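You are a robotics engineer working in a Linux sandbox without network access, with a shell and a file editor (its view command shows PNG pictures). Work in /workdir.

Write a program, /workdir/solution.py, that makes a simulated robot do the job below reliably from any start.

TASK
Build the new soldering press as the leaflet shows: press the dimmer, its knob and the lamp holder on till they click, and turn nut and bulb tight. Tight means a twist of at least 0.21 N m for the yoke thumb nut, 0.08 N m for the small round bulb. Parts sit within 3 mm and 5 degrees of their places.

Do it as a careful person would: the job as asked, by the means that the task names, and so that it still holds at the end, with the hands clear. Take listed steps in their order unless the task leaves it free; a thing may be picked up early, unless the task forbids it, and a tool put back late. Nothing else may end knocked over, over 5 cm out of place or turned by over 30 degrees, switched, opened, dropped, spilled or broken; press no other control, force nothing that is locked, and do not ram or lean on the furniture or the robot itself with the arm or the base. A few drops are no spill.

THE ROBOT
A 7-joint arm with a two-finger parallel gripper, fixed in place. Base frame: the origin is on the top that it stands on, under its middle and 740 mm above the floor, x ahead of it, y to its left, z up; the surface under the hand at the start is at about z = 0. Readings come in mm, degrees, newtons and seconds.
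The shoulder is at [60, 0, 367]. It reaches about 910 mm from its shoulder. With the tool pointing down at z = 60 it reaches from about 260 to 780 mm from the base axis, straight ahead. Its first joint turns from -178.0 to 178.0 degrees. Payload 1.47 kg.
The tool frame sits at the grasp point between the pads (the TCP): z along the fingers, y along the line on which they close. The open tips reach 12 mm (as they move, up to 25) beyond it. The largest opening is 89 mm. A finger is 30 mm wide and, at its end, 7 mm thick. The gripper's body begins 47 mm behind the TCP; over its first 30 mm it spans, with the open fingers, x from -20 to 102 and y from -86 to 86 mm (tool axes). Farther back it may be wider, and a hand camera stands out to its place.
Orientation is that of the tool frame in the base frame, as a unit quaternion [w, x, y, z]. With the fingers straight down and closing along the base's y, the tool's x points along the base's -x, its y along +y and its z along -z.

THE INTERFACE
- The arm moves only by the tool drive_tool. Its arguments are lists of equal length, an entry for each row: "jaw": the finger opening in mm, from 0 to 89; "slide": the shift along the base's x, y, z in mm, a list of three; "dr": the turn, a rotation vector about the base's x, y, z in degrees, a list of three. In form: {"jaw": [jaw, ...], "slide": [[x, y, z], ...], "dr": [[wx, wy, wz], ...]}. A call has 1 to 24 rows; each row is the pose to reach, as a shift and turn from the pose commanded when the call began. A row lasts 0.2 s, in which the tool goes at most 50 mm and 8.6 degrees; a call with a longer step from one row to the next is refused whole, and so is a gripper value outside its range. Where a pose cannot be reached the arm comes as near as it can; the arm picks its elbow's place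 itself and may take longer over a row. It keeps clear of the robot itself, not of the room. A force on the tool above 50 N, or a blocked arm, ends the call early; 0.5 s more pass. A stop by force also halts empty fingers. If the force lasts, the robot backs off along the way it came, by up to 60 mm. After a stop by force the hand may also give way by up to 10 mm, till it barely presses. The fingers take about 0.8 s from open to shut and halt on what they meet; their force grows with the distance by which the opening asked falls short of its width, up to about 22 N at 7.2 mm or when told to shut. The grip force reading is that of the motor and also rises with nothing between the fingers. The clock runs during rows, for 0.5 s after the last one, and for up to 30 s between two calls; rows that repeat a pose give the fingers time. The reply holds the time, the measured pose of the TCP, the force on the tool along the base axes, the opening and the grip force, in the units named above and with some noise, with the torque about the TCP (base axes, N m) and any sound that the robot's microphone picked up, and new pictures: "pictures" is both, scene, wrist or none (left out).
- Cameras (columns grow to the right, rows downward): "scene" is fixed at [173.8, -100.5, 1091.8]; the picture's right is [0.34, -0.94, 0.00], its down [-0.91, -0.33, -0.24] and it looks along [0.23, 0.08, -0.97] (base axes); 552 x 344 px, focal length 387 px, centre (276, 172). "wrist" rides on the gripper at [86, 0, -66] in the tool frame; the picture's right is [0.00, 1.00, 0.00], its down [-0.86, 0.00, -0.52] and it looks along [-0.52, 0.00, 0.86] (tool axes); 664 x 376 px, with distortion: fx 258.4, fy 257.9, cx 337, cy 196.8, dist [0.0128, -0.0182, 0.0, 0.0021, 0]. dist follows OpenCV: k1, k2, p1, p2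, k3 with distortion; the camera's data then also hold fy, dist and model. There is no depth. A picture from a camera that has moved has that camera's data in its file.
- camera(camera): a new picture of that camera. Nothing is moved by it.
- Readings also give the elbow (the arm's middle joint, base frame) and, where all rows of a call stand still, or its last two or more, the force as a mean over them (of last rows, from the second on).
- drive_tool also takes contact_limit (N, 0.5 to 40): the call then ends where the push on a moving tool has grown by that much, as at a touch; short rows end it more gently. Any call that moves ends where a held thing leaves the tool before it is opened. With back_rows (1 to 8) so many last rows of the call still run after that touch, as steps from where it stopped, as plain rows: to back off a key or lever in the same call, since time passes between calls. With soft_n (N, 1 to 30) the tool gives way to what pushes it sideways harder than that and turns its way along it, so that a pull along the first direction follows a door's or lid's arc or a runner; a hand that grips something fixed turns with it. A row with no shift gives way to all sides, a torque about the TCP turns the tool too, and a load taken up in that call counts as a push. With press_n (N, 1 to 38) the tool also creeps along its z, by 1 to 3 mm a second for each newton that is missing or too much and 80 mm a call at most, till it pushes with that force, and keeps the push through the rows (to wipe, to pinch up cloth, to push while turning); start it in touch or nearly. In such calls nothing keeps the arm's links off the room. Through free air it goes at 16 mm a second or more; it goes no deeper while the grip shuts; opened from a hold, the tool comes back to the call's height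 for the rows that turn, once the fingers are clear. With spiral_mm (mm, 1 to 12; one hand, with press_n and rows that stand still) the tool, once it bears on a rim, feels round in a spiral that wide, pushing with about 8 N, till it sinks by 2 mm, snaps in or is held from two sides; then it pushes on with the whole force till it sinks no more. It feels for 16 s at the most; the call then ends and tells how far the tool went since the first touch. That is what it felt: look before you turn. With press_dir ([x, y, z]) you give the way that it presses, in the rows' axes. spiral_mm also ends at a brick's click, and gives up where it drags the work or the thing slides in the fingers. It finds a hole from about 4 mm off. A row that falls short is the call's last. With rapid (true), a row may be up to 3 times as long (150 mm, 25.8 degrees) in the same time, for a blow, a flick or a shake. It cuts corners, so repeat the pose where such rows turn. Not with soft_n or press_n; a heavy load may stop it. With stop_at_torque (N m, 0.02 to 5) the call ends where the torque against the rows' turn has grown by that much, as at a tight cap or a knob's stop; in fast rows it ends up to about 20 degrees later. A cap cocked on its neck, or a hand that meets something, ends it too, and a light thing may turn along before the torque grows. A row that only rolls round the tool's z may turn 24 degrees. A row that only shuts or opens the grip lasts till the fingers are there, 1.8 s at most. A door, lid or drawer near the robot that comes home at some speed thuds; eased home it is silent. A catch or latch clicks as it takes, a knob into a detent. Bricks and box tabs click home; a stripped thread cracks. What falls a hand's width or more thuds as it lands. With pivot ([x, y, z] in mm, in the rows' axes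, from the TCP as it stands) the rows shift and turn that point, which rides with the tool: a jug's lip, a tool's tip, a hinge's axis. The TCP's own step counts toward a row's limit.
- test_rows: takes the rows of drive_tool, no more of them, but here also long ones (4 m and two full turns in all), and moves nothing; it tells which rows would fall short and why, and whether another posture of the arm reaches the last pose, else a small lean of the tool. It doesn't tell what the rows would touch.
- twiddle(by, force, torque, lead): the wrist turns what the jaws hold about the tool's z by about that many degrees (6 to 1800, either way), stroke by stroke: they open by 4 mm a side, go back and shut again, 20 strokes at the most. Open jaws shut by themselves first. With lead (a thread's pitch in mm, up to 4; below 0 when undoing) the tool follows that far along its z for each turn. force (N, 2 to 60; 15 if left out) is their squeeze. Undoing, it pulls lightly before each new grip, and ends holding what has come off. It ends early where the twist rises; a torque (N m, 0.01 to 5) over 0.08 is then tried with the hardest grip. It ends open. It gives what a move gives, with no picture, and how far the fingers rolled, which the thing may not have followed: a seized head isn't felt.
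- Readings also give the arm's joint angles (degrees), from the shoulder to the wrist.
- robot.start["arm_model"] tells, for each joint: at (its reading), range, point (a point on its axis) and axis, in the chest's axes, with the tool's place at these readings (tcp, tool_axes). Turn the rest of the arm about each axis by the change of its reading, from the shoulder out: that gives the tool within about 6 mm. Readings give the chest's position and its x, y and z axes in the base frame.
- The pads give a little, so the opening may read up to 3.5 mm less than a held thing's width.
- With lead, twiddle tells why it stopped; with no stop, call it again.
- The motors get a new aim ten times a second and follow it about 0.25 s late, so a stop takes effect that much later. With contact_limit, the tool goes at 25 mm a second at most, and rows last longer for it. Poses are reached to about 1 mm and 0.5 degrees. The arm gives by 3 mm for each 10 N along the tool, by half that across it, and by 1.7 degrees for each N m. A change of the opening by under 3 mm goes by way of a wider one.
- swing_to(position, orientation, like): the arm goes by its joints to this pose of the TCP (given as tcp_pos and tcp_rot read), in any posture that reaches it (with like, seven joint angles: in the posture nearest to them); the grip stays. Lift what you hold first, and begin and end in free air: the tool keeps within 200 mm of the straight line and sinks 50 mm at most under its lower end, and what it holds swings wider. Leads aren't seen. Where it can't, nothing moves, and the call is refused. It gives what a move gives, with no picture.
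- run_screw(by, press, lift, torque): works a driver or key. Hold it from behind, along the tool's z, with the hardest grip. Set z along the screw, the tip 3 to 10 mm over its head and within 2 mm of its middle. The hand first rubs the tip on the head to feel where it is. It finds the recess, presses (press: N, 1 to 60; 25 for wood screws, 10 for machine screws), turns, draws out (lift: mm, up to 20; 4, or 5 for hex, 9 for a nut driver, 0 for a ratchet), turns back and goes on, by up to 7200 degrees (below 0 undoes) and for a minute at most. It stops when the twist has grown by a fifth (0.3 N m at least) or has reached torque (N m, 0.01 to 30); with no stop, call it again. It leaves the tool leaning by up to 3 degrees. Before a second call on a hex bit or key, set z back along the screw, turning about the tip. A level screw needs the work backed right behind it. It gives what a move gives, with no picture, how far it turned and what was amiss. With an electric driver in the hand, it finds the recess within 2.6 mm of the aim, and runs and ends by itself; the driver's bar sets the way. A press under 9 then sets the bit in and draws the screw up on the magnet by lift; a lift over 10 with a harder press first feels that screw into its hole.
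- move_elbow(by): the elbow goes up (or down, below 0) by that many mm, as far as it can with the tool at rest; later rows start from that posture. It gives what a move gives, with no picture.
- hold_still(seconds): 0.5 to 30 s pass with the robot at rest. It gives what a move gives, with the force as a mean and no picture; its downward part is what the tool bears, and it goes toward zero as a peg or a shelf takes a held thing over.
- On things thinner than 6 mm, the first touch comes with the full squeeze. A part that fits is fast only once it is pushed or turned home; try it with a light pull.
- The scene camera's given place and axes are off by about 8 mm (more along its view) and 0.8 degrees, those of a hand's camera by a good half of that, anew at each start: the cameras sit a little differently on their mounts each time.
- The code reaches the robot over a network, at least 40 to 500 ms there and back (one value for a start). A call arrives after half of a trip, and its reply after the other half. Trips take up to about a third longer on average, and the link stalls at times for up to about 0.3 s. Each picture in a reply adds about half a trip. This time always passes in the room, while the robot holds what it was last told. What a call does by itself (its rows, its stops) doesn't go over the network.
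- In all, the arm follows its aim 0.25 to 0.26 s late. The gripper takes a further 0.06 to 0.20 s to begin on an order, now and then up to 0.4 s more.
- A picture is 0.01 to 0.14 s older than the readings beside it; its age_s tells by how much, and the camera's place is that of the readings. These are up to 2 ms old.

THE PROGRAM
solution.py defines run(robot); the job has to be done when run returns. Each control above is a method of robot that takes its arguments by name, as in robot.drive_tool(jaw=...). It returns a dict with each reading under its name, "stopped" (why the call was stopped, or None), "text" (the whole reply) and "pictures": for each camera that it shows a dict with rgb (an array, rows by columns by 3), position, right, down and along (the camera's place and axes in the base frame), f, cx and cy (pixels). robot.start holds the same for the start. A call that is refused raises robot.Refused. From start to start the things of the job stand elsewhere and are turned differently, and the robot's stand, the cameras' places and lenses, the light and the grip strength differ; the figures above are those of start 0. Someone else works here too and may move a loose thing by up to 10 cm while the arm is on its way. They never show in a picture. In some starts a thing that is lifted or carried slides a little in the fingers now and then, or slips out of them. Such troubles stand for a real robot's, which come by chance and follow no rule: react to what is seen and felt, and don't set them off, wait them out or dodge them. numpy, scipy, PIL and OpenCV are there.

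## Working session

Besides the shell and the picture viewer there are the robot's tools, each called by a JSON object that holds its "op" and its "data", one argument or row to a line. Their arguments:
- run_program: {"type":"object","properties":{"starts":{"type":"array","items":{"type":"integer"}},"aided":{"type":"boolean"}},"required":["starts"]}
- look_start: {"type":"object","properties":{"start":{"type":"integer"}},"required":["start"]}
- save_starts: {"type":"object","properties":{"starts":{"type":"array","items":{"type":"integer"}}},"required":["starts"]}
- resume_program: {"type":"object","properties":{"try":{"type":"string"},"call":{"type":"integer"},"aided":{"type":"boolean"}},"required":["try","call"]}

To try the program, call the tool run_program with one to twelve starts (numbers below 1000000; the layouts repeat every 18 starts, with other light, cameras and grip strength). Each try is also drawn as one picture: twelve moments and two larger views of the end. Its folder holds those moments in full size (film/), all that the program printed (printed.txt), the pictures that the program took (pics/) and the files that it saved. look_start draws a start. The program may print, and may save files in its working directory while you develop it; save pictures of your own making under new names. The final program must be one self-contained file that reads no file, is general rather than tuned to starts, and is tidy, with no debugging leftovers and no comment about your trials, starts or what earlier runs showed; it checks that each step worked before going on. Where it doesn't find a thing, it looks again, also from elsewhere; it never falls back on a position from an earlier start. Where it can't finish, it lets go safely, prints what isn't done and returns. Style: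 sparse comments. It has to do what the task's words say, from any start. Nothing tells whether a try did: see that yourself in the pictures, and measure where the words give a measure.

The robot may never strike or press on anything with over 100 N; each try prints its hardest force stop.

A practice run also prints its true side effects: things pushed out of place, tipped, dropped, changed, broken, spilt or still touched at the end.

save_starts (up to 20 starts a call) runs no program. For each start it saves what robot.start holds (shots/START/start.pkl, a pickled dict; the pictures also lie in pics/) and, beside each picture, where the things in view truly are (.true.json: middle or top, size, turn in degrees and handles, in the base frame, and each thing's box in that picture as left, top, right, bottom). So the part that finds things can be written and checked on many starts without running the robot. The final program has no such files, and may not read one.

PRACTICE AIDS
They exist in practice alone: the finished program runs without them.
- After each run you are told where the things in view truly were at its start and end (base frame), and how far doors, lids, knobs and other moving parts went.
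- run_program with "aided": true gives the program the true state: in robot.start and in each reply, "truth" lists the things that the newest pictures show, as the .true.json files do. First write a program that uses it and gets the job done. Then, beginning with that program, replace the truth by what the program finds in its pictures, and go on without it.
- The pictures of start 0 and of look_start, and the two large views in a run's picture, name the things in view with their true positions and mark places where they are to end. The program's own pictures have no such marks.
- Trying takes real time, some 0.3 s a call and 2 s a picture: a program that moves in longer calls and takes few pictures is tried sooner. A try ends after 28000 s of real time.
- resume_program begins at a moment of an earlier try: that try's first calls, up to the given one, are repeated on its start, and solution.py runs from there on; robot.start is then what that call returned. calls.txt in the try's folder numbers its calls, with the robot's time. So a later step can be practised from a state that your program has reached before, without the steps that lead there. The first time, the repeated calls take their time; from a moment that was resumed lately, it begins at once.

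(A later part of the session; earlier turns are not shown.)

```bash
cd /workdir && cat src/47_search.py src/50_arm.py
```

```text
# ---------------------------------------------------------------- searching the bench

def thinned(rows, count):
    return rows[np.linspace(0, len(rows) - 1, min(len(rows), count)).astype(int)]


class Chart:
    """The edges and colours that several views show, laid flat at any height over a stretch of the bench.

    With a chart of the past, only what is new counts.
    """
    MARGIN = 70

    def __init__(self, views, T, half, cell=2.0, screens=(), rise=4.0, past=None):
        self.views, self.T, self.step, self.past = views, T, np.array([cell, cell, rise]), past
        xs, ys = (np.arange(-h, h + 0.1, cell) for h in half)
        self.grid = np.stack(np.broadcast_arrays(xs, ys[:, None], 0.0), -1)
        self.images = [np.dstack([cv2.GaussianBlur(view.tone, (0, 0), 0.4 * cell * view.focus[0] / view.eye[2]),
                                  view.open_sight(screens)]) for view in views]
        self.layers, self.maps = {}, {}

    def lay(self, level):
        points = apply(self.T, self.grid + level * self.step * Z).astype(np.float32)
        sums, total = np.zeros(points.shape[:2] + (5,), np.float32), 1e-4
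        for view, image in zip(self.views, self.images):
            flat = cv2.remap(image, view.project(points).astype(np.float32), None, cv2.INTER_LINEAR)
            sight = view.eye.astype(np.float32) - points
            weight = cv2.erode(flat[..., 3], None) * (sight[..., 2] ** 2 / (sight * sight).sum(2)) ** 2
            gx, gy = (cv2.Sobel(flat[..., :3], -1, i, 1 - i, scale=1 / 8) for i in (1, 0))
            a, b = (gx * gx - gy * gy).sum(2), 2 * (gx * gy).sum(2)
            size = np.hypot(a, b) + 40
            rgb = np.maximum((flat[..., :3] / 16) ** 2 - 6, 0) * view.lens.gain
            sums += np.dstack([a / size, b / size, rgb]) * weight[..., None]
            total = total + weight
        return sums[..., :2] / (total[..., None] + 0.15), sums[..., 2:] / total[..., None]

    def map(self, level, key):
        """Edges by twice their bearing (key 0 and 1), or the likeness to a colour."""
        if level not in self.layers:
            self.layers[level] = self.lay(level)
        if (level, key) not in self.maps:
            edges, rgb = self.layers[level]
            now = np.pad(edges[..., key] if key in (0, 1) else likeness(rgb, key), self.MARGIN)
            self.maps[level, key] = now - self.past.map(level, key) if self.past else now
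        return self.maps[level, key]

    def search(self, shape, rest, yaws, count=4, apart=12.0):
        """The poses in which the shape, seen from above, fits best."""
        h, w = self.grid.shape[:2]
        best, which = np.full((h, w), -1, np.float32), np.zeros((h, w))
        eye = apply(inv(rest), 1e5 * Z)
        points, across, shown = shape.contour(eye)
        shown[shown] = ~hidden(points[shown], eye, moved(np.eye(4), shape.blocks, -0.25))
        edges = thinned(np.hstack([points, across])[shown], 120)
        spots = shape.spots[shape.spots[:, 3:6] @ rest[2, :3] > 0.5]
        spots = thinned(spots[~hidden(spots[:, :3] + spots[:, 3:6], eye, shape.blocks)], 24)
        for yaw in yaws:
            T = turn(Z, yaw) @ rest
            normals = edges[:, 3:] @ T[:3, :3].T
            twice = 2 * np.arctan2(normals[:, 1], normals[:, 0])
            keys = [0] * len(edges) + [1] * len(edges) + [tuple(colour) for colour in spots[:, 6:]]
            shares = np.concatenate([np.cos(twice) / len(edges), np.sin(twice) / len(edges),
                                     np.full(len(spots), 0.5 / max(len(spots), 1))])
            cells = np.round(apply(T, np.vstack([edges[:, :3], edges[:, :3], spots[:, :3]])) / self.step).astype(int)
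            score = np.zeros((h, w), np.float32)
            for (i, j, level), key, share in zip(cells + (self.MARGIN, self.MARGIN, 0), keys, shares):
                cv2.scaleAdd(self.map(level, key)[j:j + h, i:i + w], share, score, score)
            which[score > best] = yaw
            np.maximum(best, score, best)
        found = []
        for _ in range(count):
            j, i = np.unravel_index(best.argmax(), best.shape)
            found.append((best[j, i], self.T @ shift(self.grid[j, i]) @ turn(Z, which[j, i]) @ rest))
            cv2.circle(best, (int(i), int(j)), int(apart / self.step[0]), -1, -1)
        return found
# ---------------------------------------------------------------- moving

class Trouble(Exception):
    pass


class Dropped(Trouble):
    pass


class Cramped(Trouble):
    pass


class Declined(Trouble):
    pass


def tool_pose(reading):
    w, x, y, z = reading['tcp_rot']
    T = shift(reading['tcp_pos'])
    T[:3, :3] = Rotation.from_quat([x, y, z, w]).as_matrix()
    return T


def room_for(T, q, blocks, hand):
    return np.minimum(clearance(placed(T, hand), blocks), clearance(arm_balls(q), blocks))


def spaced(path, step, angle=8.0):
    """Rows along a dense path, none longer than the given step."""
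    rows, last = [], path[0]
    for T, after in zip(path[1:], path[2:] + [None]):
        if after is None or np.any(np.array(gap(last, after)) > (step, angle)):
            rows += line(last, T, step, angle)
            last = T
    return rows


class Arm:
    def __init__(self, robot):
        self.robot = robot
        self.reading = robot.start
        self.jaw = 89.0
        self.snaps = self.pops = 0  # snap joints heard to take and to come off
        self.resume()

    @property
    def tool(self):
        return tool_pose(self.reading)

    @property
    def joints(self):
        return np.array(self.reading['joint angles'])

    @property
    def opening(self):
        return self.reading['opening']

    @property
    def force(self):
        return np.array(self.reading.get('mean force') or self.reading['ft_force'])

    def resume(self):
        """Takes the measured pose for the commanded one; later readings refine that."""
        self.aim, self.readings = shift(-self.give()) @ self.tool, 1

    def give(self):
        """How far the present force pushes the tool from its commanded place."""
        force, z = self.force, self.tool[:3, 2]
        return 0.15 * (force + z * (force @ z)) * (np.linalg.norm(force) > 3)

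    def call(self, name, **arguments):
        try:
            reply = getattr(self.robot, name)(**arguments)
        except self.robot.Refused as refusal:
            raise Declined(f'{name} was refused: {refusal}')
        heard = reply.get('heard') or ''
        self.snaps += heard.count('snap')
        self.pops += heard.count('pop')
        if 'tcp_pos' in reply:
            self.reading = reply
        return reply

    def rows(self, poses, jaw=None, **options):
        """Runs through the poses; tells whether the last one was reached without a stop."""
        self.jaw = self.jaw if jaw is None else float(np.clip(jaw, 0, 89))
        poses = list(poses)
        while poses:
            some, poses = poses[:24], poses[24:]
            self.call('drive_tool', jaw=[self.jaw] * len(some),
                      slide=[(T[:3, 3] - self.aim[:3, 3]).tolist() for T in some],
                      dr=[rotvec(T @ inv(self.aim)).tolist() for T in some], **options)
            stop = self.reading['stopped']
            if stop and 'line' in stop:
                path = sum((line(a, b, 0.1, 0.2) for a, b in zip([self.aim] + some, some)), [self.aim])
                self.aim = min(path, key=lambda T: sum(gap(T, self.tool)))
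            elif stop and 'measured' in stop:
                self.aim = self.tool
            elif stop or 'press_n' in options or 'soft_n' in options:
                self.resume()
            else:
                self.aim = some[-1]
            if stop:
                return False
        if not options and np.linalg.norm(self.force) < 2.5 and gap(self.aim, self.tool)[0] < 8:
            self.readings = min(self.readings + 1, 4)
            self.aim = blend(self.aim, self.tool, 1 / self.readings)
        return True

    def straight(self, goal, step=30.0, **options):
        return self.rows(line(self.aim, goal, step, 8), **options)

    def raise_by(self, height, **options):
        return self.straight(shift(height * Z) @ self.aim, **options)

    def touch(self, goal, limit, step=5.0):
        """Goes straight to the goal unless something is met; tells whether it got there."""
        return self.rows(line(self.aim, goal, step, 2), contact_limit=limit)

    def settle(self, goal, tolerance, point=(0, 0, 0)):
        """Nudges the tool till this point of it is over its goal. The arm lands differently at each height."""
        for rise in (0, 0.5, -0.5, 1, 0.25, 1.4, -0.25, 0.75, -0.8, 1.2, 0):
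            miss = apply(goal, point) - apply(self.tool, point)
            if np.hypot(*miss[:2]) < tolerance and abs(miss[2]) < 1.8:
                break
            if not self.rows([shift(miss * (0.5, 0.5, 1) + rise * Z) @ self.aim], contact_limit=5):
                break

    def set_jaw(self, jaw):
        self.rows([self.aim], jaw)

    def swing(self, T, q):
        x, y, z, w = Rotation.from_matrix(T[:3, :3]).as_quat()
        self.call('swing_to', position=T[:3, 3].tolist(), orientation=[w, x, y, z], like=q.tolist())
        self.resume()
        return not self.reading['stopped']

    def route(self, goal, q_goal, blocks, hand):
        """Up, across by the joints and down again, as low as is clear of the blocks."""
        start, q_start = self.aim, self.joints
        spare = room_for([start, goal], [q_start, q_goal], blocks, hand) - 2.5
        lowest = min(start[2, 3], goal[2, 3])

        def legs(T, q, height):
            rise = max(0, height - T[2, 3])
            inward = unit((SHOULDER - T[:3, 3]) * [1, 1, 0])
            ways = [(-T[:3, 2], 0), (2 * Z + inward, 0), (2 * Z - inward, 0), (Z, 20), (Z + inward, 0), (Z, 40)]
            for way, lean in [(Z, 0)] + ways * int(rise > 0):
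                leaning = about(T[:3, 3], turn(np.cross(Z, inward), lean)) @ T
                leg = [T] + line(T, shift(unit(way) * rise / max(unit(way)[2], 0.5)) @ leaning, 12)
                q_leg, room = solve(leg, q)
                if room.min() > min(room[0], 0) - 1.5:
                    yield leg, q_leg, room_for(leg, q_leg, blocks, hand)

        def wanted(path, ends, most):
            run = np.cumsum([0] + [np.dot(gap(a, b), (1, 2)) for a, b in zip(path, path[1:])])
            ways = np.array([run, run[-1] - run])
            return np.minimum(ends[:, None] + 0.08 * np.maximum(ways - 80, 0), most).min(0)

        for (least, most), rise in product(((11, 18), (3, 9)), (0, 40, 80, 120, 160, 200, 250, 300, 360, 430)):
            ends = np.minimum(spare, least)
            ups = [leg for leg in legs(start, q_start, lowest + rise) if leg[2].min() > ends[0]]
            downs = [leg for leg in legs(goal, q_goal, lowest + rise) if leg[2].min() > ends[1]]
            for (up, q_up, room_up), (down, q_down, room_down) in product(ups[:2], downs[:2]):
                n = int(np.abs(q_down[-1] - q_up[-1]).max() / 1.5 + gap(up[-1], down[-1])[0] / 25) + 2
                q_mid = np.linspace(q_up[-1], q_down[-1], n)
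                across = [up[-1]] + list(chain(q_mid[1:-1])[2]) + [down[-1]]
                room = np.concatenate([room_up, room_for(across, q_mid, blocks, hand), room_down[::-1]])
                if np.all(room >= wanted(up + across + down[::-1], ends, most)):
                    return up, across, q_mid, down[::-1]
        raise Trouble('no clear way')

    def travel(self, goal, q_goal, blocks, hand):
        for _ in range(3):
            up, across, q_mid, down = self.route(goal, q_goal, blocks, hand)
            if np.abs(q_mid[-1] - q_mid[0]).max() < 22:
                done = self.rows(spaced(up, 35) + spaced(across, 40) + spaced(down, 35))
            else:
                done = gap(up[0], up[-1])[0] < 1 or self.rows(spaced(up, 35))
                halts = swings(across)
                for first, last in zip([0] + halts, halts):
                    try:
                        done = done and self.swing(across[last], q_mid[last])
                    except Declined:
                        done = self.rows(spaced([self.aim] + across[first + 1:last + 1], 40))
                done = done and self.rows(spaced([self.aim] + down, 35))
            if not done:
                raise Trouble(f'stopped on the way: {self.reading["stopped"]}')
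            distance, angle = gap(self.tool, goal)
            if distance < 5 and angle < 2:
                return
            self.resume()
        raise Trouble('the arm falls short')


def swings(path):
    """Where to halt along a path by the joints, so that each piece is nearly straight and does not sag."""
    p = np.array(path)[:, :3, 3]
    bulge = np.linalg.norm(p - np.linspace(p[0], p[-1], len(p)), axis=1).max()
    if len(p) < 5 or (bulge < 120 and p[:, 2].min() > min(p[0, 2], p[-1, 2]) - 30):
        return [len(p) - 1]
    half = len(p) // 2
    return swings(path[:half + 1]) + [half + k for k in swings(path[half:])]
```

```bash
cd /workdir && cat src/55_watch.py
```

```text
# ---------------------------------------------------------------- looking

TABLE = block((-2000, 2000), (-2000, 2000), (-100, 0))
UNSEEN = block((-2000, 2000), (-2000, 2000), (0, 280))
BENCH = (50, 40, 0)  # the middle of the work place, seen from the base
FINE = (3, 1.5, 0.8, 0.6)


def yellow_spots(view, count=3):
    xs, ys = np.arange(0, 900, 4.0), np.arange(-700, 700, 4.0)
    grid = np.stack(np.broadcast_arrays(xs, ys[:, None], PLATE), -1)
    pixels = view.project(grid)
    r, g, b = np.moveaxis(view.sample(view.rgb, pixels).astype(np.float32) + 4, 2, 0)
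    yellow = cv2.blur(np.clip(np.log(g * g / (r * b)), 0, 0.8) * (r > g) * (g > 50) * view.inside(pixels), (35, 35))
    for _ in range(count):
        j, i = np.unravel_index(yellow.argmax(), yellow.shape)
        yield grid[j, i] * (1, 1, 0)
        cv2.circle(yellow, (int(i), int(j)), 40, 0, -1)


def neighbours(base):
    """Keep-out zones round the work place: the wall, the other kits and their leaflets."""
    zones = [block((-1200, 1200), (460, 600), (0, 1500)), block((-1200, -350), (-110, 240), (0, 50)),
             block((490, 900), (-45, 115), (0, 60))]
    for x in ((-900, -370), (385, 900)):
        zones += moved(shift(0, 248, 0) @ turn(X, 61.6), [block(x, (0, 310), (-90, 0))])
    return moved(base, zones)


class Watcher(Arm):
    """Knows where things are."""

    def __init__(self, robot):
        super().__init__(robot)
        self.lens = Lens()
        self.parts = kit()
        self.base, self.stand = Thing('base', base_shape()), Thing('stand', stand_shape())
        self.rack, self.leaflet = Thing('rack', rack_shape()), Thing('leaflet', leaflet_shape())
        self.things = {thing.name: thing for thing in
                       [self.base, self.stand, self.rack, self.leaflet] + list(self.parts.values())}
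        self.zones = [UNSEEN]
        self.first_views, self.first_blocks = [], []
        self.held = self.grasp = None
        self.width = 0.0

    def call(self, name, **arguments):
        reply = super().call(name, **arguments)
        if self.held and (self.opening < self.width - 7 or 'left the tool' in (reply['stopped'] or '')):
            part, self.held = self.held, None
            self.forget(part)
            part.lost_at, part.ghost = self.tool[:3, 3], []
            self.resume()
            raise Dropped(f'the {part.name} slipped out of the fingers')
        return reply

    def forget(self, part):
        for rider in self.parts.values():
            if rider.parent is part:
                rider.put(rider.pose)
        part.put(None)

    def lose(self, part):
        """Has the part searched for round its last place, which the hand keeps off till then."""
        part.lost_at, part.ghost = part.middle, moved(np.eye(4), part.blocks, 25)
        self.forget(part)

    def seat(self, step):
        return self.things[step.parent].pose @ step.seat

    def screens(self, *without):
        return ROBOT + [b for thing in self.things.values() if thing not in without for b in thing.blocks]

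    def towers(self):
        return ROBOT + self.leaflet.blocks + self.base.blocks[-2:]

    def obstacles(self, *without):
        ghosts = [b for part in self.parts.values() if part.local is None for b in part.ghost]
        return [TABLE] + self.zones + ghosts + self.screens(self.held, *without)

    def hand(self):
        spheres = hand_balls(self.opening)
        if self.held:
            spheres = np.vstack([spheres, placed(inv(self.grasp), self.held.shape.balls)[0]])
        return spheres

    def go(self, T, q=None):
        self.travel(T, solve(T)[0][0] if q is None else q, self.obstacles(), self.hand())

    def snap(self):
        if self.held:
            self.held.put(self.tool @ inv(self.grasp))
        picture = self.call('camera', camera='wrist')['pictures']['wrist']
        self.lens.compare(picture['position'], self.tool)
        return View(picture, self.lens, self.tool, self.opening)

    def look(self, point, distance, lean=0.0, earlier=(), subject=None, size=15.0):
        """A picture of the point, if any place allows it, from another side than the earlier pictures."""
        sights = [-Z] + [np.sin(np.radians(a)) * compass(b) - np.cos(np.radians(a)) * Z
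                         for a in (12, 24, 36, 48, 60) for b in range(0, 360, 30)]
        marks = point + size * np.array([(0, 0, 0.3), (1, 0, 0), (-1, 0, 0), (0, 1, 0), (0, -1, 0)])
        screens, tools, costs = self.screens(subject, self.held), [], []
        for sight, far in product(sights, (1, 1.2, 1.5)):
            cost = (abs(angle_between(sight, -Z) - lean) / 15 + 4 * (far - 1)
                    + 6 * hidden(marks, point - sight * distance * far, screens).mean()
                    + sum(max(0, 50 - angle_between(sight, point - view.eye)) / 10 for view in earlier))
            for roll in (0, 35, -35, 70, -70):
                tools.append(camera_pose(point, sight, distance * far, roll))
                costs.append(cost + abs(roll) / 70)
        order = [i for i in np.argsort(costs) if tools[i][2, 2] < -0.25]
        for some in np.array_split(order, 4):
            T = np.array(tools)[some]
            q, room = solve(T)
            fine = (room > 5) & (room_for(T, q, self.obstacles(), self.hand()) > 14)
            effort = np.array(costs)[some] + np.abs(q - self.joints).max(1) / 60
            for i in [i for i in np.argsort(effort) if fine[i]][:3]:
                try:
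                    self.go(T[i], q[i])
                except Trouble:
                    if self.reading['stopped']:
                        raise
                    continue
                return [self.snap()]
        return []

    def find_base(self):
        self.raise_by(max(0, 420 - self.aim[2, 3]))
        for spot in yellow_spots(View(self.robot.start['pictures']['scene'], Lens())):
            views = []
            for lean in (0, 20):
                views += self.look(spot, 450, lean, views)
                if views:
                    chart = Chart(views, shift(spot), (200, 200), 2.5)
                    score, T = chart.search(self.base.shape, np.eye(4), range(0, 360, 3))[0]
                    if score > 0.5:
                        self.base.pose = T
                        return views
        raise Trouble('the base is not to be seen')

    def overview(self, lean=0):
        spots = ((-230, -150), (-230, 130), (30, 150), (290, 250), (290, -60), (30, -190))
        return sum((self.look(apply(self.base.pose, (x, y, 0)), 440, lean, subject=self.base) for x, y in spots), [])

    def calibrate(self, views, widths):
        known = [thing for thing in (self.base, self.stand, self.rack) if thing.local is not None]
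        poses, _ = calibrate([(thing.shape, thing.pose) for thing in known], views, self.lens, widths)
        for thing, T in zip(known, poses):
            thing.pose = shift(0, 0, -T[2, 3]) @ T
        seen = np.vstack([view.colours(self.base.shape, self.base.pose)[0] for view in views])
        self.lens.gain = (self.lens.gain * YELLOW / np.median(seen, 0)).astype(np.float32)

    def find_furniture(self, thing, views, middle, half, yaws, rise=4.0, shape=None):
        shape = shape or thing.shape
        chart = Chart(views, self.base.pose @ shift(*middle, 0), half, 3.0 if rise < 5 else 5.0, ROBOT, rise)
        fits = [fit(shape, T, views, (8, 8, 0.01, 0.01, 0.01, 3), self.screens(thing, *self.parts.values()))
                for _, T in chart.search(shape, np.eye(4), yaws, 3, 25)]
        best = max(fits, key=lambda f: f.support)
        if best.support > 0.33:
            thing.pose = best.pose
        return best.support > 0.33

    def find_stand(self, views):
        loaded = stand_shape()
        for name, place in STAND_PLACES.items():
            if 'rod' not in name and self.parts[name].parent in (None, self.stand):
                loaded.add(self.parts[name].shape, shift(place))
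        return self.find_furniture(self.stand, views, (-230, 50), (250, 290), range(-45, 46, 3), shape=loaded)

    def survey(self):
        views = self.find_base()
        for lean in (0, 18):
            views += self.overview(lean)
            self.calibrate(views, (8, 6, 4, 3, 2, 1))
            self.find_furniture(self.rack, views, (250, 60), (250, 300), range(0, 360, 3))
            if (self.find_furniture(self.leaflet, views, (0, 330), (400, 330), np.arange(-21, 22, 1.5), 268 / 12)
                    and self.find_stand(views)):
                break
        else:
            raise Trouble('the stand or the leaflet is not to be seen')
        for name, place in STAND_PLACES.items():
            self.parts[name].put(self.stand.pose @ shift(place), self.stand)
        self.calibrate(views, (2, 1))
        self.find_parts([part for part in self.parts.values() if part.local is None], views)
        self.zones = neighbours(self.base.pose)
        close = []
        for lean in (35, 35, 10):
            close += self.look(apply(self.base.pose, (0, -20, 35)), 200, lean, close, self.base)
        self.calibrate(views + close, (3, 2, 1, 0.7, 0.7))
        self.first_views = views + close
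        self.first_blocks = moved(np.eye(4), [b for part in self.parts.values() for b in part.blocks], 4)

    def find_again(self, thing):
        """Looks for the base, the stand or the rack round its last place."""
        views = []
        for lean in (0, 22):
            views += self.look(thing.pose[:3, 3], 450, lean, views, thing)
        if thing is self.stand:
            return self.find_stand(views)
        middle = apply(inv(self.base.pose), thing.pose[:3, 3])[:2]
        return self.find_furniture(thing, views, middle, (260, 260), range(0, 360, 3))

    def refit(self, thing, views):
        """Follows small shifts of a thing; tells whether the pictures leave no doubt that it has stayed."""
        slack = (1.5, 1.5, 0.1, 0.05, 0.05, 0.5) if thing is self.base else (0.5, 0.5, 0.3, 0.3, 0.3, 1)
        found = fit(thing.shape, thing.pose, views, slack, self.screens(thing), pivot=thing.pose[:3, 3], widths=FINE)
        note('refit', thing.name, '%.2f n %d' % (found.support, found.count), (inv(thing.pose) @ found.pose)[:3, 3], rotvec(inv(thing.pose) @ found.pose))
        if found.support > 0.3 and found.count > 25:
            thing.pose = found.pose
        return found.support > 0.3 or found.count < 100

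    def haunts(self, part):
        """Holes, pegs and seats that may hold the part, with the heights at which it can rest there."""
        step, found = STEPS[part.name], []
        if part.name in STAND_PLACES:
            depth = {'iron': 100, 'rod': 32}.get(part.name.split()[-1], 12)
            found.append((self.stand.pose @ shift(STAND_PLACES[part.name]), [depth, 0]))
        if part.name in RACK_PLACES and self.rack.local is not None:
            found += [(self.rack.pose @ turn(Z, yaw) @ shift(RACK_PLACES[part.name]), [25, 0]) for yaw in (0, 180)]
        if step.parent == 'base' or self.things[step.parent].parent not in (None, self.stand):
            found.append((self.seat(step), step.rims + [0]))
        return found

    def sunk(self, part, T):
        """How far the part, at this pose, has to go up to be out of such a place."""
        depths = [heights[0] - H[2, 3] for place, heights in self.haunts(part) for H in [inv(place) @ T]
                  if np.hypot(*H[:2, 3]) < 6 and H[2, 3] > -6 and H[2, 2] > 0.975]
        return max([0] + depths)

    def judge(self, part, T, views, slack=(4, 4, 2, 3, 3, 8), widths=FINE):
        """The part fitted from this start, with a score for how well edges and colours agree."""
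        screens = self.screens(part)
        found = fit(part.shape, T, views, slack, screens, widths=widths)
        colour = min(0.5 * colour_match(part.shape, found.pose, views, screens), found.support)
        found.score = (found.support * min(1, found.count / 50) + colour) / part.shape.cover
        if not self.sunk(part, found.pose):
            afloat = clearance(placed(found.pose, part.shape.balls), screens + [TABLE])[0]
            found.score -= np.interp(afloat, (-13, -3, 5, 15), (0.5, 0, 0, 0.2))
        return found

    def way_up(self, part, found, views, lead=2):
        """This fit, or that of the part flipped over if clearly more edges bear that out."""
        def evidence(f):
            return (f.support - 0.25) * f.count + lead * (f is found) + 5 * (f.pose[2, 2] > 0.9)

        return max([found] + [self.judge(part, found.pose @ flip, views) for flip in part.flips], key=evidence)

    def starts(self, part, chart, rests, floors, count):
        step = np.degrees(12 / np.linalg.norm(part.shape.size))
        hits = [hit for rest, floor in product(rests, floors)
                for hit in chart.search(part.shape, shift(floor * Z) @ rest, part.yaws(rest, step), 3)]
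        return ([T for _, T in sorted(hits, key=lambda hit: -hit[0])[:count]]
                + [T @ shift(h * Z) for T, heights in self.haunts(part) for h in heights if len(rests) > 1])

    def find_parts(self, parts, views):
        chart = Chart(views, self.base.pose @ shift(BENCH), (400, 400), 2.0, self.towers())
        starts = [self.starts(part, chart, part.rests[:None if part.name in RACK_PLACES else 1], [0], 7)
                  for part in parts]
        for part, some in list(zip(parts, starts)) * 2:
            best = max((self.judge(part, T, views) for T in some), key=lambda f: f.score)
            part.put(best.pose if best.score > part.least + 0.1 else None)
            note('found', part.name, '%.2f' % best.score, best.pose[:3, 3], best.pose[2, 2:3] * 10)

    def leads(self, part, views, middle, half, least):
        """Where a lost part may lie, going by the edges that were not there at first."""
        area, cell = shift(*(middle - self.base.pose[:3, 3])[:2], 0) @ self.base.pose, 1.5 if half < 200 else 2.0
        past = Chart(self.first_views, area, (half, half), cell, self.towers() + self.first_blocks)
        others = [b for other in self.parts.values() for b in other.blocks]
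        chart = Chart(views, area, (half, half), cell, self.towers() + others, past=past)
        fits = [self.judge(part, T, views) for T in self.starts(part, chart, part.rests, (0, PLATE, 30), 16)]
        for found in fits:
            old = fit(part.shape, found.pose, self.first_views, [0.3] * 6, self.first_blocks, widths=FINE[2:])
            found.score -= max(0, old.support - 0.15) * min(1, old.count / 50)
        places = []
        for found in sorted(fits, key=lambda f: -f.score):
            places.append(apply(found.pose, part.shape.middle))
            if found.score > least and all(np.linalg.norm(places[-1] - place) > 12 for place in places[:-1]):
                note('found', part.name, '%.2f' % found.score, places[-1], found.pose[2, 2:3] * 10)
                yield found.pose

    def close_up(self, part, doubt):
        """Near pictures of the part, which is fitted anew if it is there; one that lies is seen from its ends too."""
        views, size = [], part.shape.size
        for lean in (40, 40) if part.middle[2] > 80 else (15, 35):
            views += self.look(part.middle, 150 + 0.7 * size.max(), lean, views, part, size.min() / 2)
        fits = [self.judge(part, shift(6 * d) @ part.pose, views) for d in (0 * X, X, -X, Y, -Y)]
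        best = self.way_up(part, max(fits, key=lambda f: f.score), views)
        note('close', part.name, len(views), 'score %.2f support %.2f n %d' % (best.score, best.support, best.count), gap(best.pose, part.pose), best.pose[2, 2:])
        if best.score < part.least + doubt:
            return None
        part.pose = best.pose
        if best.pose[2, 2] < 0.9:
            for end in part.shape.bounds[:, 2]:
                views += self.look(apply(part.pose, end * Z), 155, 40, views, size=5)
            fits = [self.judge(part, part.pose @ shift(d * Z), views) for d in (0, -5, 5, -10, 10)]
            best = self.way_up(part, max(fits, key=lambda f: f.support), views)
            note('ends', part.name, len(views), 'score %.2f support %.2f n %d' % (best.score, best.support, best.count), gap(best.pose, part.pose), best.pose[2, 2:] * 10)
        part.pose = part.levelled(best.pose)
        return views

    def locate(self, part):
        """Finds the part: where it was last seen, then round that place, then all over the bench."""
        if part.local is not None:
            views = self.close_up(part, 0.1)
            if not views and part.parent is self.stand and self.find_again(self.stand):
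                views = self.close_up(part, 0.1)
            if views:
                return views
            self.lose(part)
        for lean, doubt in ((None, 0.1), (0, 0.1), (28, 0.05), (None, 0), (14, 0)):
            if lean is not None:
                views, middle, half = self.overview(lean), apply(self.base.pose, BENCH), 400
            elif part.lost_at is not None:
                views, middle, half = [], part.lost_at, 180
                for tilt in (0, 25, 25):
                    views += self.look(middle * (1, 1, 0), 360, tilt, views)
            else:
                continue
            for T in list(self.leads(part, views, middle, half, part.least + doubt - 0.05))[:3]:
                part.put(T)
                views = self.close_up(part, doubt)
                if views:
                    return views
                part.put(None)
        raise Trouble(f'the {part.name} is not to be seen')
```

```bash
cd /workdir && cat src/60_grasp.py src/65_handle.py
```

```text
# ---------------------------------------------------------------- choosing grasps

PAD, SLACK, BACK, HOVER = 34.0, 11.0, 45.0, 14.0


def open_and_shut(width):
    """The hand's spheres round a part of this width; all but the fingers' get a margin."""
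    spheres = np.vstack([hand_balls(width + SLACK), hand_balls(width)])
    spheres[:, 3] += np.interp(spheres[:, 2], (-60, -10), (4, 0))
    return np.unique(spheres, axis=0)


class Grasps:
    """Tool poses in the part's frame, with the widths that they close on and how poorly they hold."""

    def __init__(self, poses, widths, costs):
        self.poses, self.widths, self.costs = np.array(poses), np.array(widths), np.array(costs)

    @classmethod
    def on(cls, part, tight):
        """Tight grasps also take the part by its ends, anywhere along it, or with the edges of the pads."""
        found, grips = [], part.grips
        weight = np.average(part.shape.balls[:, :3], 0, part.shape.balls[:, 3] ** 3)
        if tight and part.slender:
            grips = grips + [(X, part.shape.flanks[0, 3] * 2, (0, 0, 48), (0, 0, 42))]
        elif tight and part.shape.size[2] < 45 and part.turns != 1:
            grips = grips + [(Z, part.shape.size[2], part.shape.middle, (5, 5, 0))]
        for axis, width, centre, half in grips:
            up = Y if axis is Z else Z
            across, tip, half = np.cross(up, axis), tip_reach(width), np.array(half, float)
            face = centre + np.array(list(product(np.linspace(-1, 1, 11), repeat=2))) @ [across, up] * half
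            along = np.eye(3)[half.argmax()] * half.max()
            anchors = centre + np.outer((-0.55, 0, 0.55) if half.max() > 21 else [0], along)
            hand = hand_balls(width + SLACK)
            hand = np.vstack([hand - (0, 0, back, 0) for back in (0, 15, 30)])
            for pitch, side in product(range(180, -180, -20 if tight else -10), (1, -1) if part.turns == 1 else [1]):
                z = np.sin(np.radians(pitch)) * across - np.cos(np.radians(pitch)) * up
                x = np.cross(side * axis, z)
                for anchor, bite, aside in product(anchors, (-6, -2, 1, 4, 8, 13, 19), (-12, -7, 0, 7, 12) if tight else [0]):
                    G = frame(x, side * axis, z, anchor + x * aside - z * (tip - bite))
                    p = apply(inv(G), face)
                    p = p[(np.abs(p[:, 0]) < 15) & (p[:, 2] < tip) & (p[:, 2] > tip - PAD)]
                    if len(p) > 10 and tip - p[:, 2].min() > (3 if tight or width < 15 else 6):
                        lever = np.linalg.norm(np.cross(apply(G, p.mean(0)) - weight, Z))
                        cost = (8 / (np.linalg.norm(p[:, ::2].std(0)) + 2) + max(0, 13 - tip + p[:, 2].min()) / 4
                                + abs(p[:, 0].mean()) / 8 + lever / 25)
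                        if clearance(placed(G, hand), part.shape.blocks)[0] > 2.5:
                            found.append((G, width, cost))
        return cls(*zip(*found))


def strain(T, hand, blocks, rise):
    """What speaks against these tool poses, for a part that comes or goes straight up and a hand that
    comes or goes along its fingers."""
    cost = (np.degrees(np.arccos(np.clip(-T[:, 2, 2], -1, 1))) / 40) ** 2 + 4 * np.abs(T[:, 2, 1])
    live = np.flatnonzero((T[:, 2, 2] < 0.05) & (np.abs(T[:, 2, 1]) < 0.55))
    least = np.full(len(T), 60.0)
    stations = [(0, 0), (rise, 0), (0, BACK), (0, 15)] + [(up, 0) for up in np.arange(18, rise - 5, 18)]
    for up, back in stations:
        P = shift(up * Z) @ T[live] @ shift(-back * Z)
        least[live] = np.minimum(least[live], clearance(placed(P, hand), blocks))
        live = live[least[live] > 1.2]
    seed, spare = None, np.full(len(T), 99.0)
    for up, back in stations[:3]:
        if len(live):
            q, room = solve(shift(up * Z) @ T[live] @ shift(-back * Z), seed, 12 if seed is None else 7)
            spare[live] = np.minimum(spare[live], room)
            fine = (room > 2) & (clearance(arm_balls(q), blocks) > 10)
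            live, seed = live[fine], q[fine]
    total = np.full(len(T), np.inf)
    if len(live):
        cost[live] += 2 * (solve(shift((rise + 70) * Z) @ T[live], seed, 8)[1] < 0)
    total[live] = (cost + 2.5 * np.exp(-least / 4) + 1.5 * np.exp(-spare / 10))[live]
    return total


def rate(poses, grasps, blocks, rise, wanted=True):
    """The strain for each pose of the part with each grasp."""
    costs = np.full((len(poses), len(grasps.poses)), np.inf)
    for width in np.unique(grasps.widths):
        some = np.flatnonzero((grasps.widths == width) & wanted)
        T = (np.array(poses)[:, None] @ grasps.poses[some]).reshape(-1, 4, 4)
        costs[:, some] = strain(T, open_and_shut(width), blocks, rise).reshape(len(poses), -1)
    return costs


def ways_round(part, T):
    """The poses that look the same as this one; a round part that lies is taken from its sides only."""
    poses = T @ part.spins
    return poses if part.turns else poses[np.abs(poses[:, 2, 0]) < 0.55]


Hold = namedtuple('Hold', 'pose grasp width')


class Planner(Watcher):
    """Chooses how to take a part, and whether to set it down on the way for another grasp."""

    def __init__(self, robot):
        super().__init__(robot)
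        self.grasps = {}
        self.tried = []

    def grasps_on(self, part, tight=False):
        if (part.shape, tight) not in self.grasps:
            self.grasps[part.shape, tight] = Grasps.on(part, tight)
        return self.grasps[part.shape, tight]

    def lift(self, part):
        """How far the part has to go straight up to come free."""
        return max(20, self.sunk(part, part.pose) + 10)

    def rate_seat(self, step, grasps, wanted=True, margin=0.0):
        """For each grasp the least strain at the seat, and the part's pose when it is let go."""
        part, seat = self.parts[step.part], self.seat(step)
        blocks = moved(np.eye(4), self.obstacles(part), margin)
        best, where = np.full(len(grasps.poses), np.inf), np.zeros((len(grasps.poses), 4, 4))
        entry = seat @ shift(step.rims[0] * Z)
        eyes = ((shift(HOVER * Z) @ entry @ part.spins)[:, None] @ grasps.poses @ CAMERA)[..., :3, 3]
        blind = hidden(eyes.reshape(-1, 3), entry[:3, 3] + Z, moved(np.eye(4), self.base.blocks[-2:-1], 5))
        blind = 1.5 * blind.reshape(eyes.shape[:2])
        for drop in (0, 15, 30, 50, 75, 110) if step.slides else [0]:
            poses = seat @ shift(drop * Z) @ part.spins
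            costs = rate(poses, grasps, blocks, step.rims[0] - drop + HOVER, wanted & (best > drop / 8 + 1.5))
            costs += drop / 8 + blind
            better = costs.min(0) < best
            best[better], where[better] = costs.min(0)[better], poses[costs.argmin(0)[better]]
        return best, where

    def free_spot(self, part):
        grid = np.array([(x, y, 0) for x in range(-300, 301, 15) for y in range(-300, 216, 15)], float)
        spots, seam = apply(self.base.pose, grid), np.abs(grid[:, 1] + 110) < 30
        probes = np.column_stack([spots + 12 * Z, np.full(len(spots), max(60, part.shape.size.max() / 2))])[:, None]
        tall = probes + (0, 0, 90, 30)
        blocks = self.zones + self.screens(part)
        room = np.minimum(clearance(probes, blocks), 25) + 0.5 * np.minimum(clearance(tall, blocks), 25)
        far = np.abs(np.linalg.norm(spots - SHOULDER * (1, 1, 0), axis=1) - 400)
        return spots[(room - 0.15 * far - 10 * seam).argmax()]

    def plan_drag(self, part):
        """A pose with a corner of the shut fingertips just over the part, and a clear way toward the robot."""
        body, blocks, hand = placed(part.pose, part.shape.balls)[0], self.obstacles(part), open_and_shut(0)
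        x, y, _ = part.middle - SHOULDER
        bearing = np.degrees(np.arctan2(y, x))
        top = shift(*part.middle[:2], (body[:, 2] + body[:, 3]).max())
        T = np.array([top @ turn(Z, bearing + yaw) @ turn(Y, 180 - slant) @ turn(Z, roll)
                      for yaw, slant, roll in product(range(-75, 76, 3), range(34, 67, 4), range(5, 360, 10))])
        T = T[np.abs(T[:, 2, :3]).min(1) > 0.38]
        corners = np.column_stack([-np.sign(T[:, 2, :2]) * (15, 7), np.full(len(T), tip_reach(0))])
        T[:, :3, 3] -= np.einsum('nij,nj->ni', T[:, :3, :3], corners)
        T = T[clearance(placed(T, hand), blocks) > 0]

        def room(poses):
            q, spare = solve(poses)
            return np.minimum(room_for(poses, q, blocks, hand), 2 * spare)

        T = T[np.argsort(-room(T))[:80]] if len(T) else T
        above = shift(5 * Z) @ T
        for aside in sorted(range(-80, 81, 8), key=abs) if len(T) else []:
            way = -110 * compass(bearing + aside)
            moves = np.array([shift(share * way) for share in np.linspace(0, 1, 7)])
            if clearance(placed(shift(3 * Z) @ moves[1:], body), blocks).min() > 0:
                stations = [move @ T for move in moves] + [move @ above @ shift(-BACK * Z) for move in moves[::6]]
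                least = np.min([room(poses) for poses in stations], 0)
                if least.max() > 3:
                    return Hold(part.pose, inv(part.pose) @ above[least.argmax()], 0), way
        raise Trouble(f'the {part.name} is out of reach')

    def stages(self, part, grasps, wanted=True):
        """Ways to set the part down on free bench: the poses that look alike, and their strains."""
        spot, blocks, found = shift(self.free_spot(part)), self.obstacles(part), []
        for rest in part.rests[part.slender:3 if part.turns else 2]:
            for yaw in part.yaws(rest, 45):
                poses = ways_round(part, spot @ turn(Z, yaw) @ rest)
                found.append((poses, rate(poses, grasps, blocks, 20, wanted) + 3 + 3 * (rest[2, 2] < 0.99)))
        return found

    def staleness(self, T):
        """A cost for tool poses like those that were tried before, since a part is taken again after a failure."""
        weights = np.array([2, 2, 2, 1 / 12])
        return sum(2 * np.exp(-(((T - old) * weights) ** 2).sum((-2, -1))) for old in self.tried)

    def plan_tight(self, part):
        grasps, poses = self.grasps_on(part, tight=True), ways_round(part, part.pose)
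        costs = rate(poses, grasps, self.obstacles(part), self.lift(part)) + grasps.costs
        costs += self.staleness(poses[:, None] @ grasps.poses)
        k, g = np.unravel_index(costs.argmin(), costs.shape)
        note('drag tight', part.name, costs[k, g], grasps.poses[g][:3, 3], grasps.poses[g][:3, 2], grasps.widths[g])
        if np.isfinite(costs[k, g]):
            self.tried.append(poses[k] @ grasps.poses[g])
            return Hold(poses[k], grasps.poses[g], grasps.widths[g])

    def plan(self, step):
        """How to take the part, and where to set it down first if that grasp does not do for its seat."""
        part = self.parts[step.part]
        grasps, poses = self.grasps_on(part), ways_round(part, part.pose)
        slant = np.degrees(np.arccos(np.clip(-grasps.poses[:, 2, 2], -1, 1)))
        for most in (15, 65, 181):
            taking = rate(poses, grasps, self.obstacles(part), self.lift(part), slant < most) + grasps.costs
            taking += self.staleness(poses[:, None] @ grasps.poses)
            ahead = self.rate_seat(step, grasps, np.isfinite(taking.min(0)))[0]
            if (taking + ahead).min() < 4 + most / 16:
                break
        stage = [None] * len(ahead)
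        if (taking + ahead).min() > 11:
            ahead, stages = self.rate_seat(step, grasps)[0], self.stages(part, grasps)
            for _ in range(2):
                rest_costs = [(costs + grasps.costs + ahead).min() for _, costs in stages]
                for (places, costs), onward in zip(stages, rest_costs):
                    for g in np.flatnonzero(costs.min(0) + onward < ahead):
                        ahead[g], stage[g] = costs[:, g].min() + onward, places[costs[:, g].argmin()]
        k, g = np.unravel_index((taking + ahead).argmin(), taking.shape)
        if not np.isfinite(taking[k, g] + ahead[g]):
            raise Cramped(f'no grasp fits the {part.name}')
        note('plan', part.name, 'slant %.0f hold %.1f take %.1f ahead %.1f' % (slant[g], grasps.costs[g], taking[k, g] - grasps.costs[g], ahead[g]), 'stage' if stage[g] is not None else '', grasps.poses[g][:3, 3])
        self.tried.append(poses[k] @ grasps.poses[g])
        return Hold(poses[k], grasps.poses[g], grasps.widths[g]), stage[g]
# ---------------------------------------------------------------- taking and letting go

def centred(H, grasp):
    """The part's pose in the tool's frame, once the fingers have pushed it to their middle."""
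    at = apply(H @ grasp, 15 * Z)
    return shift(0, -at[1], 0) @ about(at, swing_onto(H[:3, :3] @ grasp[:3, 1], Y)) @ H


class Handler(Planner):
    def reach(self, part, views, hold):
        """Brings the open fingers round the part, after a last look at it."""
        T, grasp, self.width = hold
        self.set_jaw(hold.width + SLACK)
        self.go(T @ grasp @ shift(-BACK * Z))
        view = self.snap()
        near, both = (self.judge(part, T, some, (2, 2, 1, 1, 1, 3), FINE[1:]) for some in ([view], views + [view]))
        note('before', part.name, 'score %.2f support %.2f n %d' % (near.score, near.support, near.count), gap(near.pose, T), gap(both.pose, T))
        if near.score < 0.7 * part.least and near.count > 35:
            raise Trouble(f'the {part.name} is no longer there')
        part.pose = T = part.levelled(both.pose) if T[2, 2] > 0.995 else both.pose
        self.straight(T @ grasp @ shift(-(BACK - 5) * Z))
        if not self.touch(T @ grasp, 6):
            self.back_off()
            raise Trouble(f'the fingers met something at the {part.name}')
        self.settle(T @ grasp, 0.6)

    def shut(self, part):
        self.set_jaw(0)
        note('closed', self.opening, self.width, self.reading['grasp_force'], self.force)
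        if not self.width - 5 < self.opening < self.width + 2.5:
            self.width = max(self.width, self.opening)
            self.let_go()
            raise Trouble(f'the {part.name} is not between the fingers')

    def take(self, part, views, hold):
        self.reach(part, views, hold)
        self.shut(part)
        lift = self.lift(part)
        self.held, self.grasp = part, inv(centred(inv(self.tool) @ part.pose, hold.grasp))
        self.check_grasp(self.snap(), slides=False)
        top = self.aim[2, 3] + lift
        for _ in range(3):
            if self.touch(shift((top - self.aim[2, 3]) * Z) @ self.aim, 12):
                return
        self.let_go()
        raise Trouble(f'the {part.name} does not come free')

    def drag(self, part, views):
        """Draws a part toward the robot, with a corner of the fingertips in its bore."""
        hold, way = self.plan_drag(part)
        self.reach(part, views, hold)
        self.set_jaw(0)
        if not self.touch(shift(-14 * Z) @ self.aim, 2, 1.3):
            note('drag', way, self.tool[:3, 3] - (part.pose @ hold.grasp)[:3, 3], self.force)
            self.rows(line(self.aim, shift(way) @ self.aim, 5, 2), press_n=3, press_dir=[0, 0, -1])
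            note('dragged', self.tool[:3, 3] - (part.pose @ hold.grasp)[:3, 3], self.force)
            part.pose = shift(way) @ part.pose
        self.raise_by(8)
        self.back_off()

    def bring_out(self, part, views):
        """Gets a part that no ordinary grasp fits onto free bench."""
        hold = self.plan_tight(part)
        if hold:
            self.take(part, views, hold)
            self.put_aside()
        elif not part.turns and abs(part.pose[2, 2]) > 0.99 and not self.sunk(part, part.pose):
            self.drag(part, views)
        else:
            raise Trouble(f'no grasp fits the {part.name}')

    def check_grasp(self, view, slides=True):
        """Fits the held part to a picture, also for the case that it has slid down or turned between the pads."""
        part, tool = self.held, view.tool
        start, pad, y = tool @ inv(self.grasp), apply(tool, 15 * Z), tool[:3, 1]
        down = unit(y * y[2] - Z)

        def fitted(falls, angles, play):
            fits = [fit(part.shape, shift(fall * down) @ about(pad, turn(y, angle)) @ start, [view],
                        (0.25, 0.15, play[0], 0.1, play[1], 0.2), self.screens(part),
                        frame(np.cross(y, down), y, down), pad, FINE) for fall, angle in product(falls, angles)]
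            for found in fits:
                found.score = found.support / part.shape.cover - np.dot(gap(found.pose, start), (0.006, 0.006))
            return max(fits, key=lambda found: found.score)

        best = steady = fitted([0], [0], (0.25, 0.25))
        if slides:
            fallen = fitted((0, 3, 6, 9, 13), [0], (1.5, 0.3))
            turned = fitted((0, 3, 6, 9, 13), (-12, -6, 0, 6, 12), (1.5, 1.5))
            best = max((steady, fallen), key=lambda found: found.score)
            note('in hand', part.name, 'n %d' % steady.count, *[x for f in (steady, fallen, turned) for d in [inv(tool) @ f.pose @ inv(start) @ tool] for x in ('%.2f' % f.score, apply(d, 15 * Z) - 15 * Z, rotvec(d)[1])], 'TURNED' * int(turned.score > max(1.2 * best.score + 0.04, 0.3)))
            if turned.score > max(1.2 * best.score + 0.04, 0.3):
                best = turned
        note('held', part.name, '%.2f' % best.score, apply(inv(tool) @ best.pose @ inv(start) @ tool, 15 * Z) - 15 * Z)
        self.grasp = inv(best.pose) @ tool
        part.put(best.pose)

    def back_off(self):
        self.straight(self.aim @ shift(-BACK * Z), 10)

    def let_go(self):
        if self.held:
            self.held.put(self.tool @ inv(self.grasp))
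        self.held = None
        self.set_jaw(self.width + SLACK)
        self.back_off()

    def set_down(self, place):
        self.go(shift(20 * Z) @ place @ self.grasp)
        self.check_grasp(self.snap())
        self.straight(shift(10 * Z) @ place @ self.grasp)
        self.touch(shift(-6 * Z) @ place @ self.grasp, 3, 1.5)
        self.let_go()

    def put_aside(self):
        """Sets the held part down on free bench, as it is held if none of its steady poses can be reached."""
        part = self.held
        stages = self.stages(part, Grasps([self.grasp], [self.width], [0]))
        poses, costs = min(stages, key=lambda stage: stage[1].min())
        if np.isfinite(costs.min()):
            return self.set_down(poses[costs.argmin()])
        T = self.tool.copy()
        T[:3, 3] = self.free_spot(part)
        lowest = placed(T, self.hand())[0]
        self.go(shift((20 - (lowest[:, 2] - lowest[:, 3]).min()) * Z) @ T)
        self.touch(shift(-30 * Z) @ self.aim, 3, 1.5)
        self.let_go()
```

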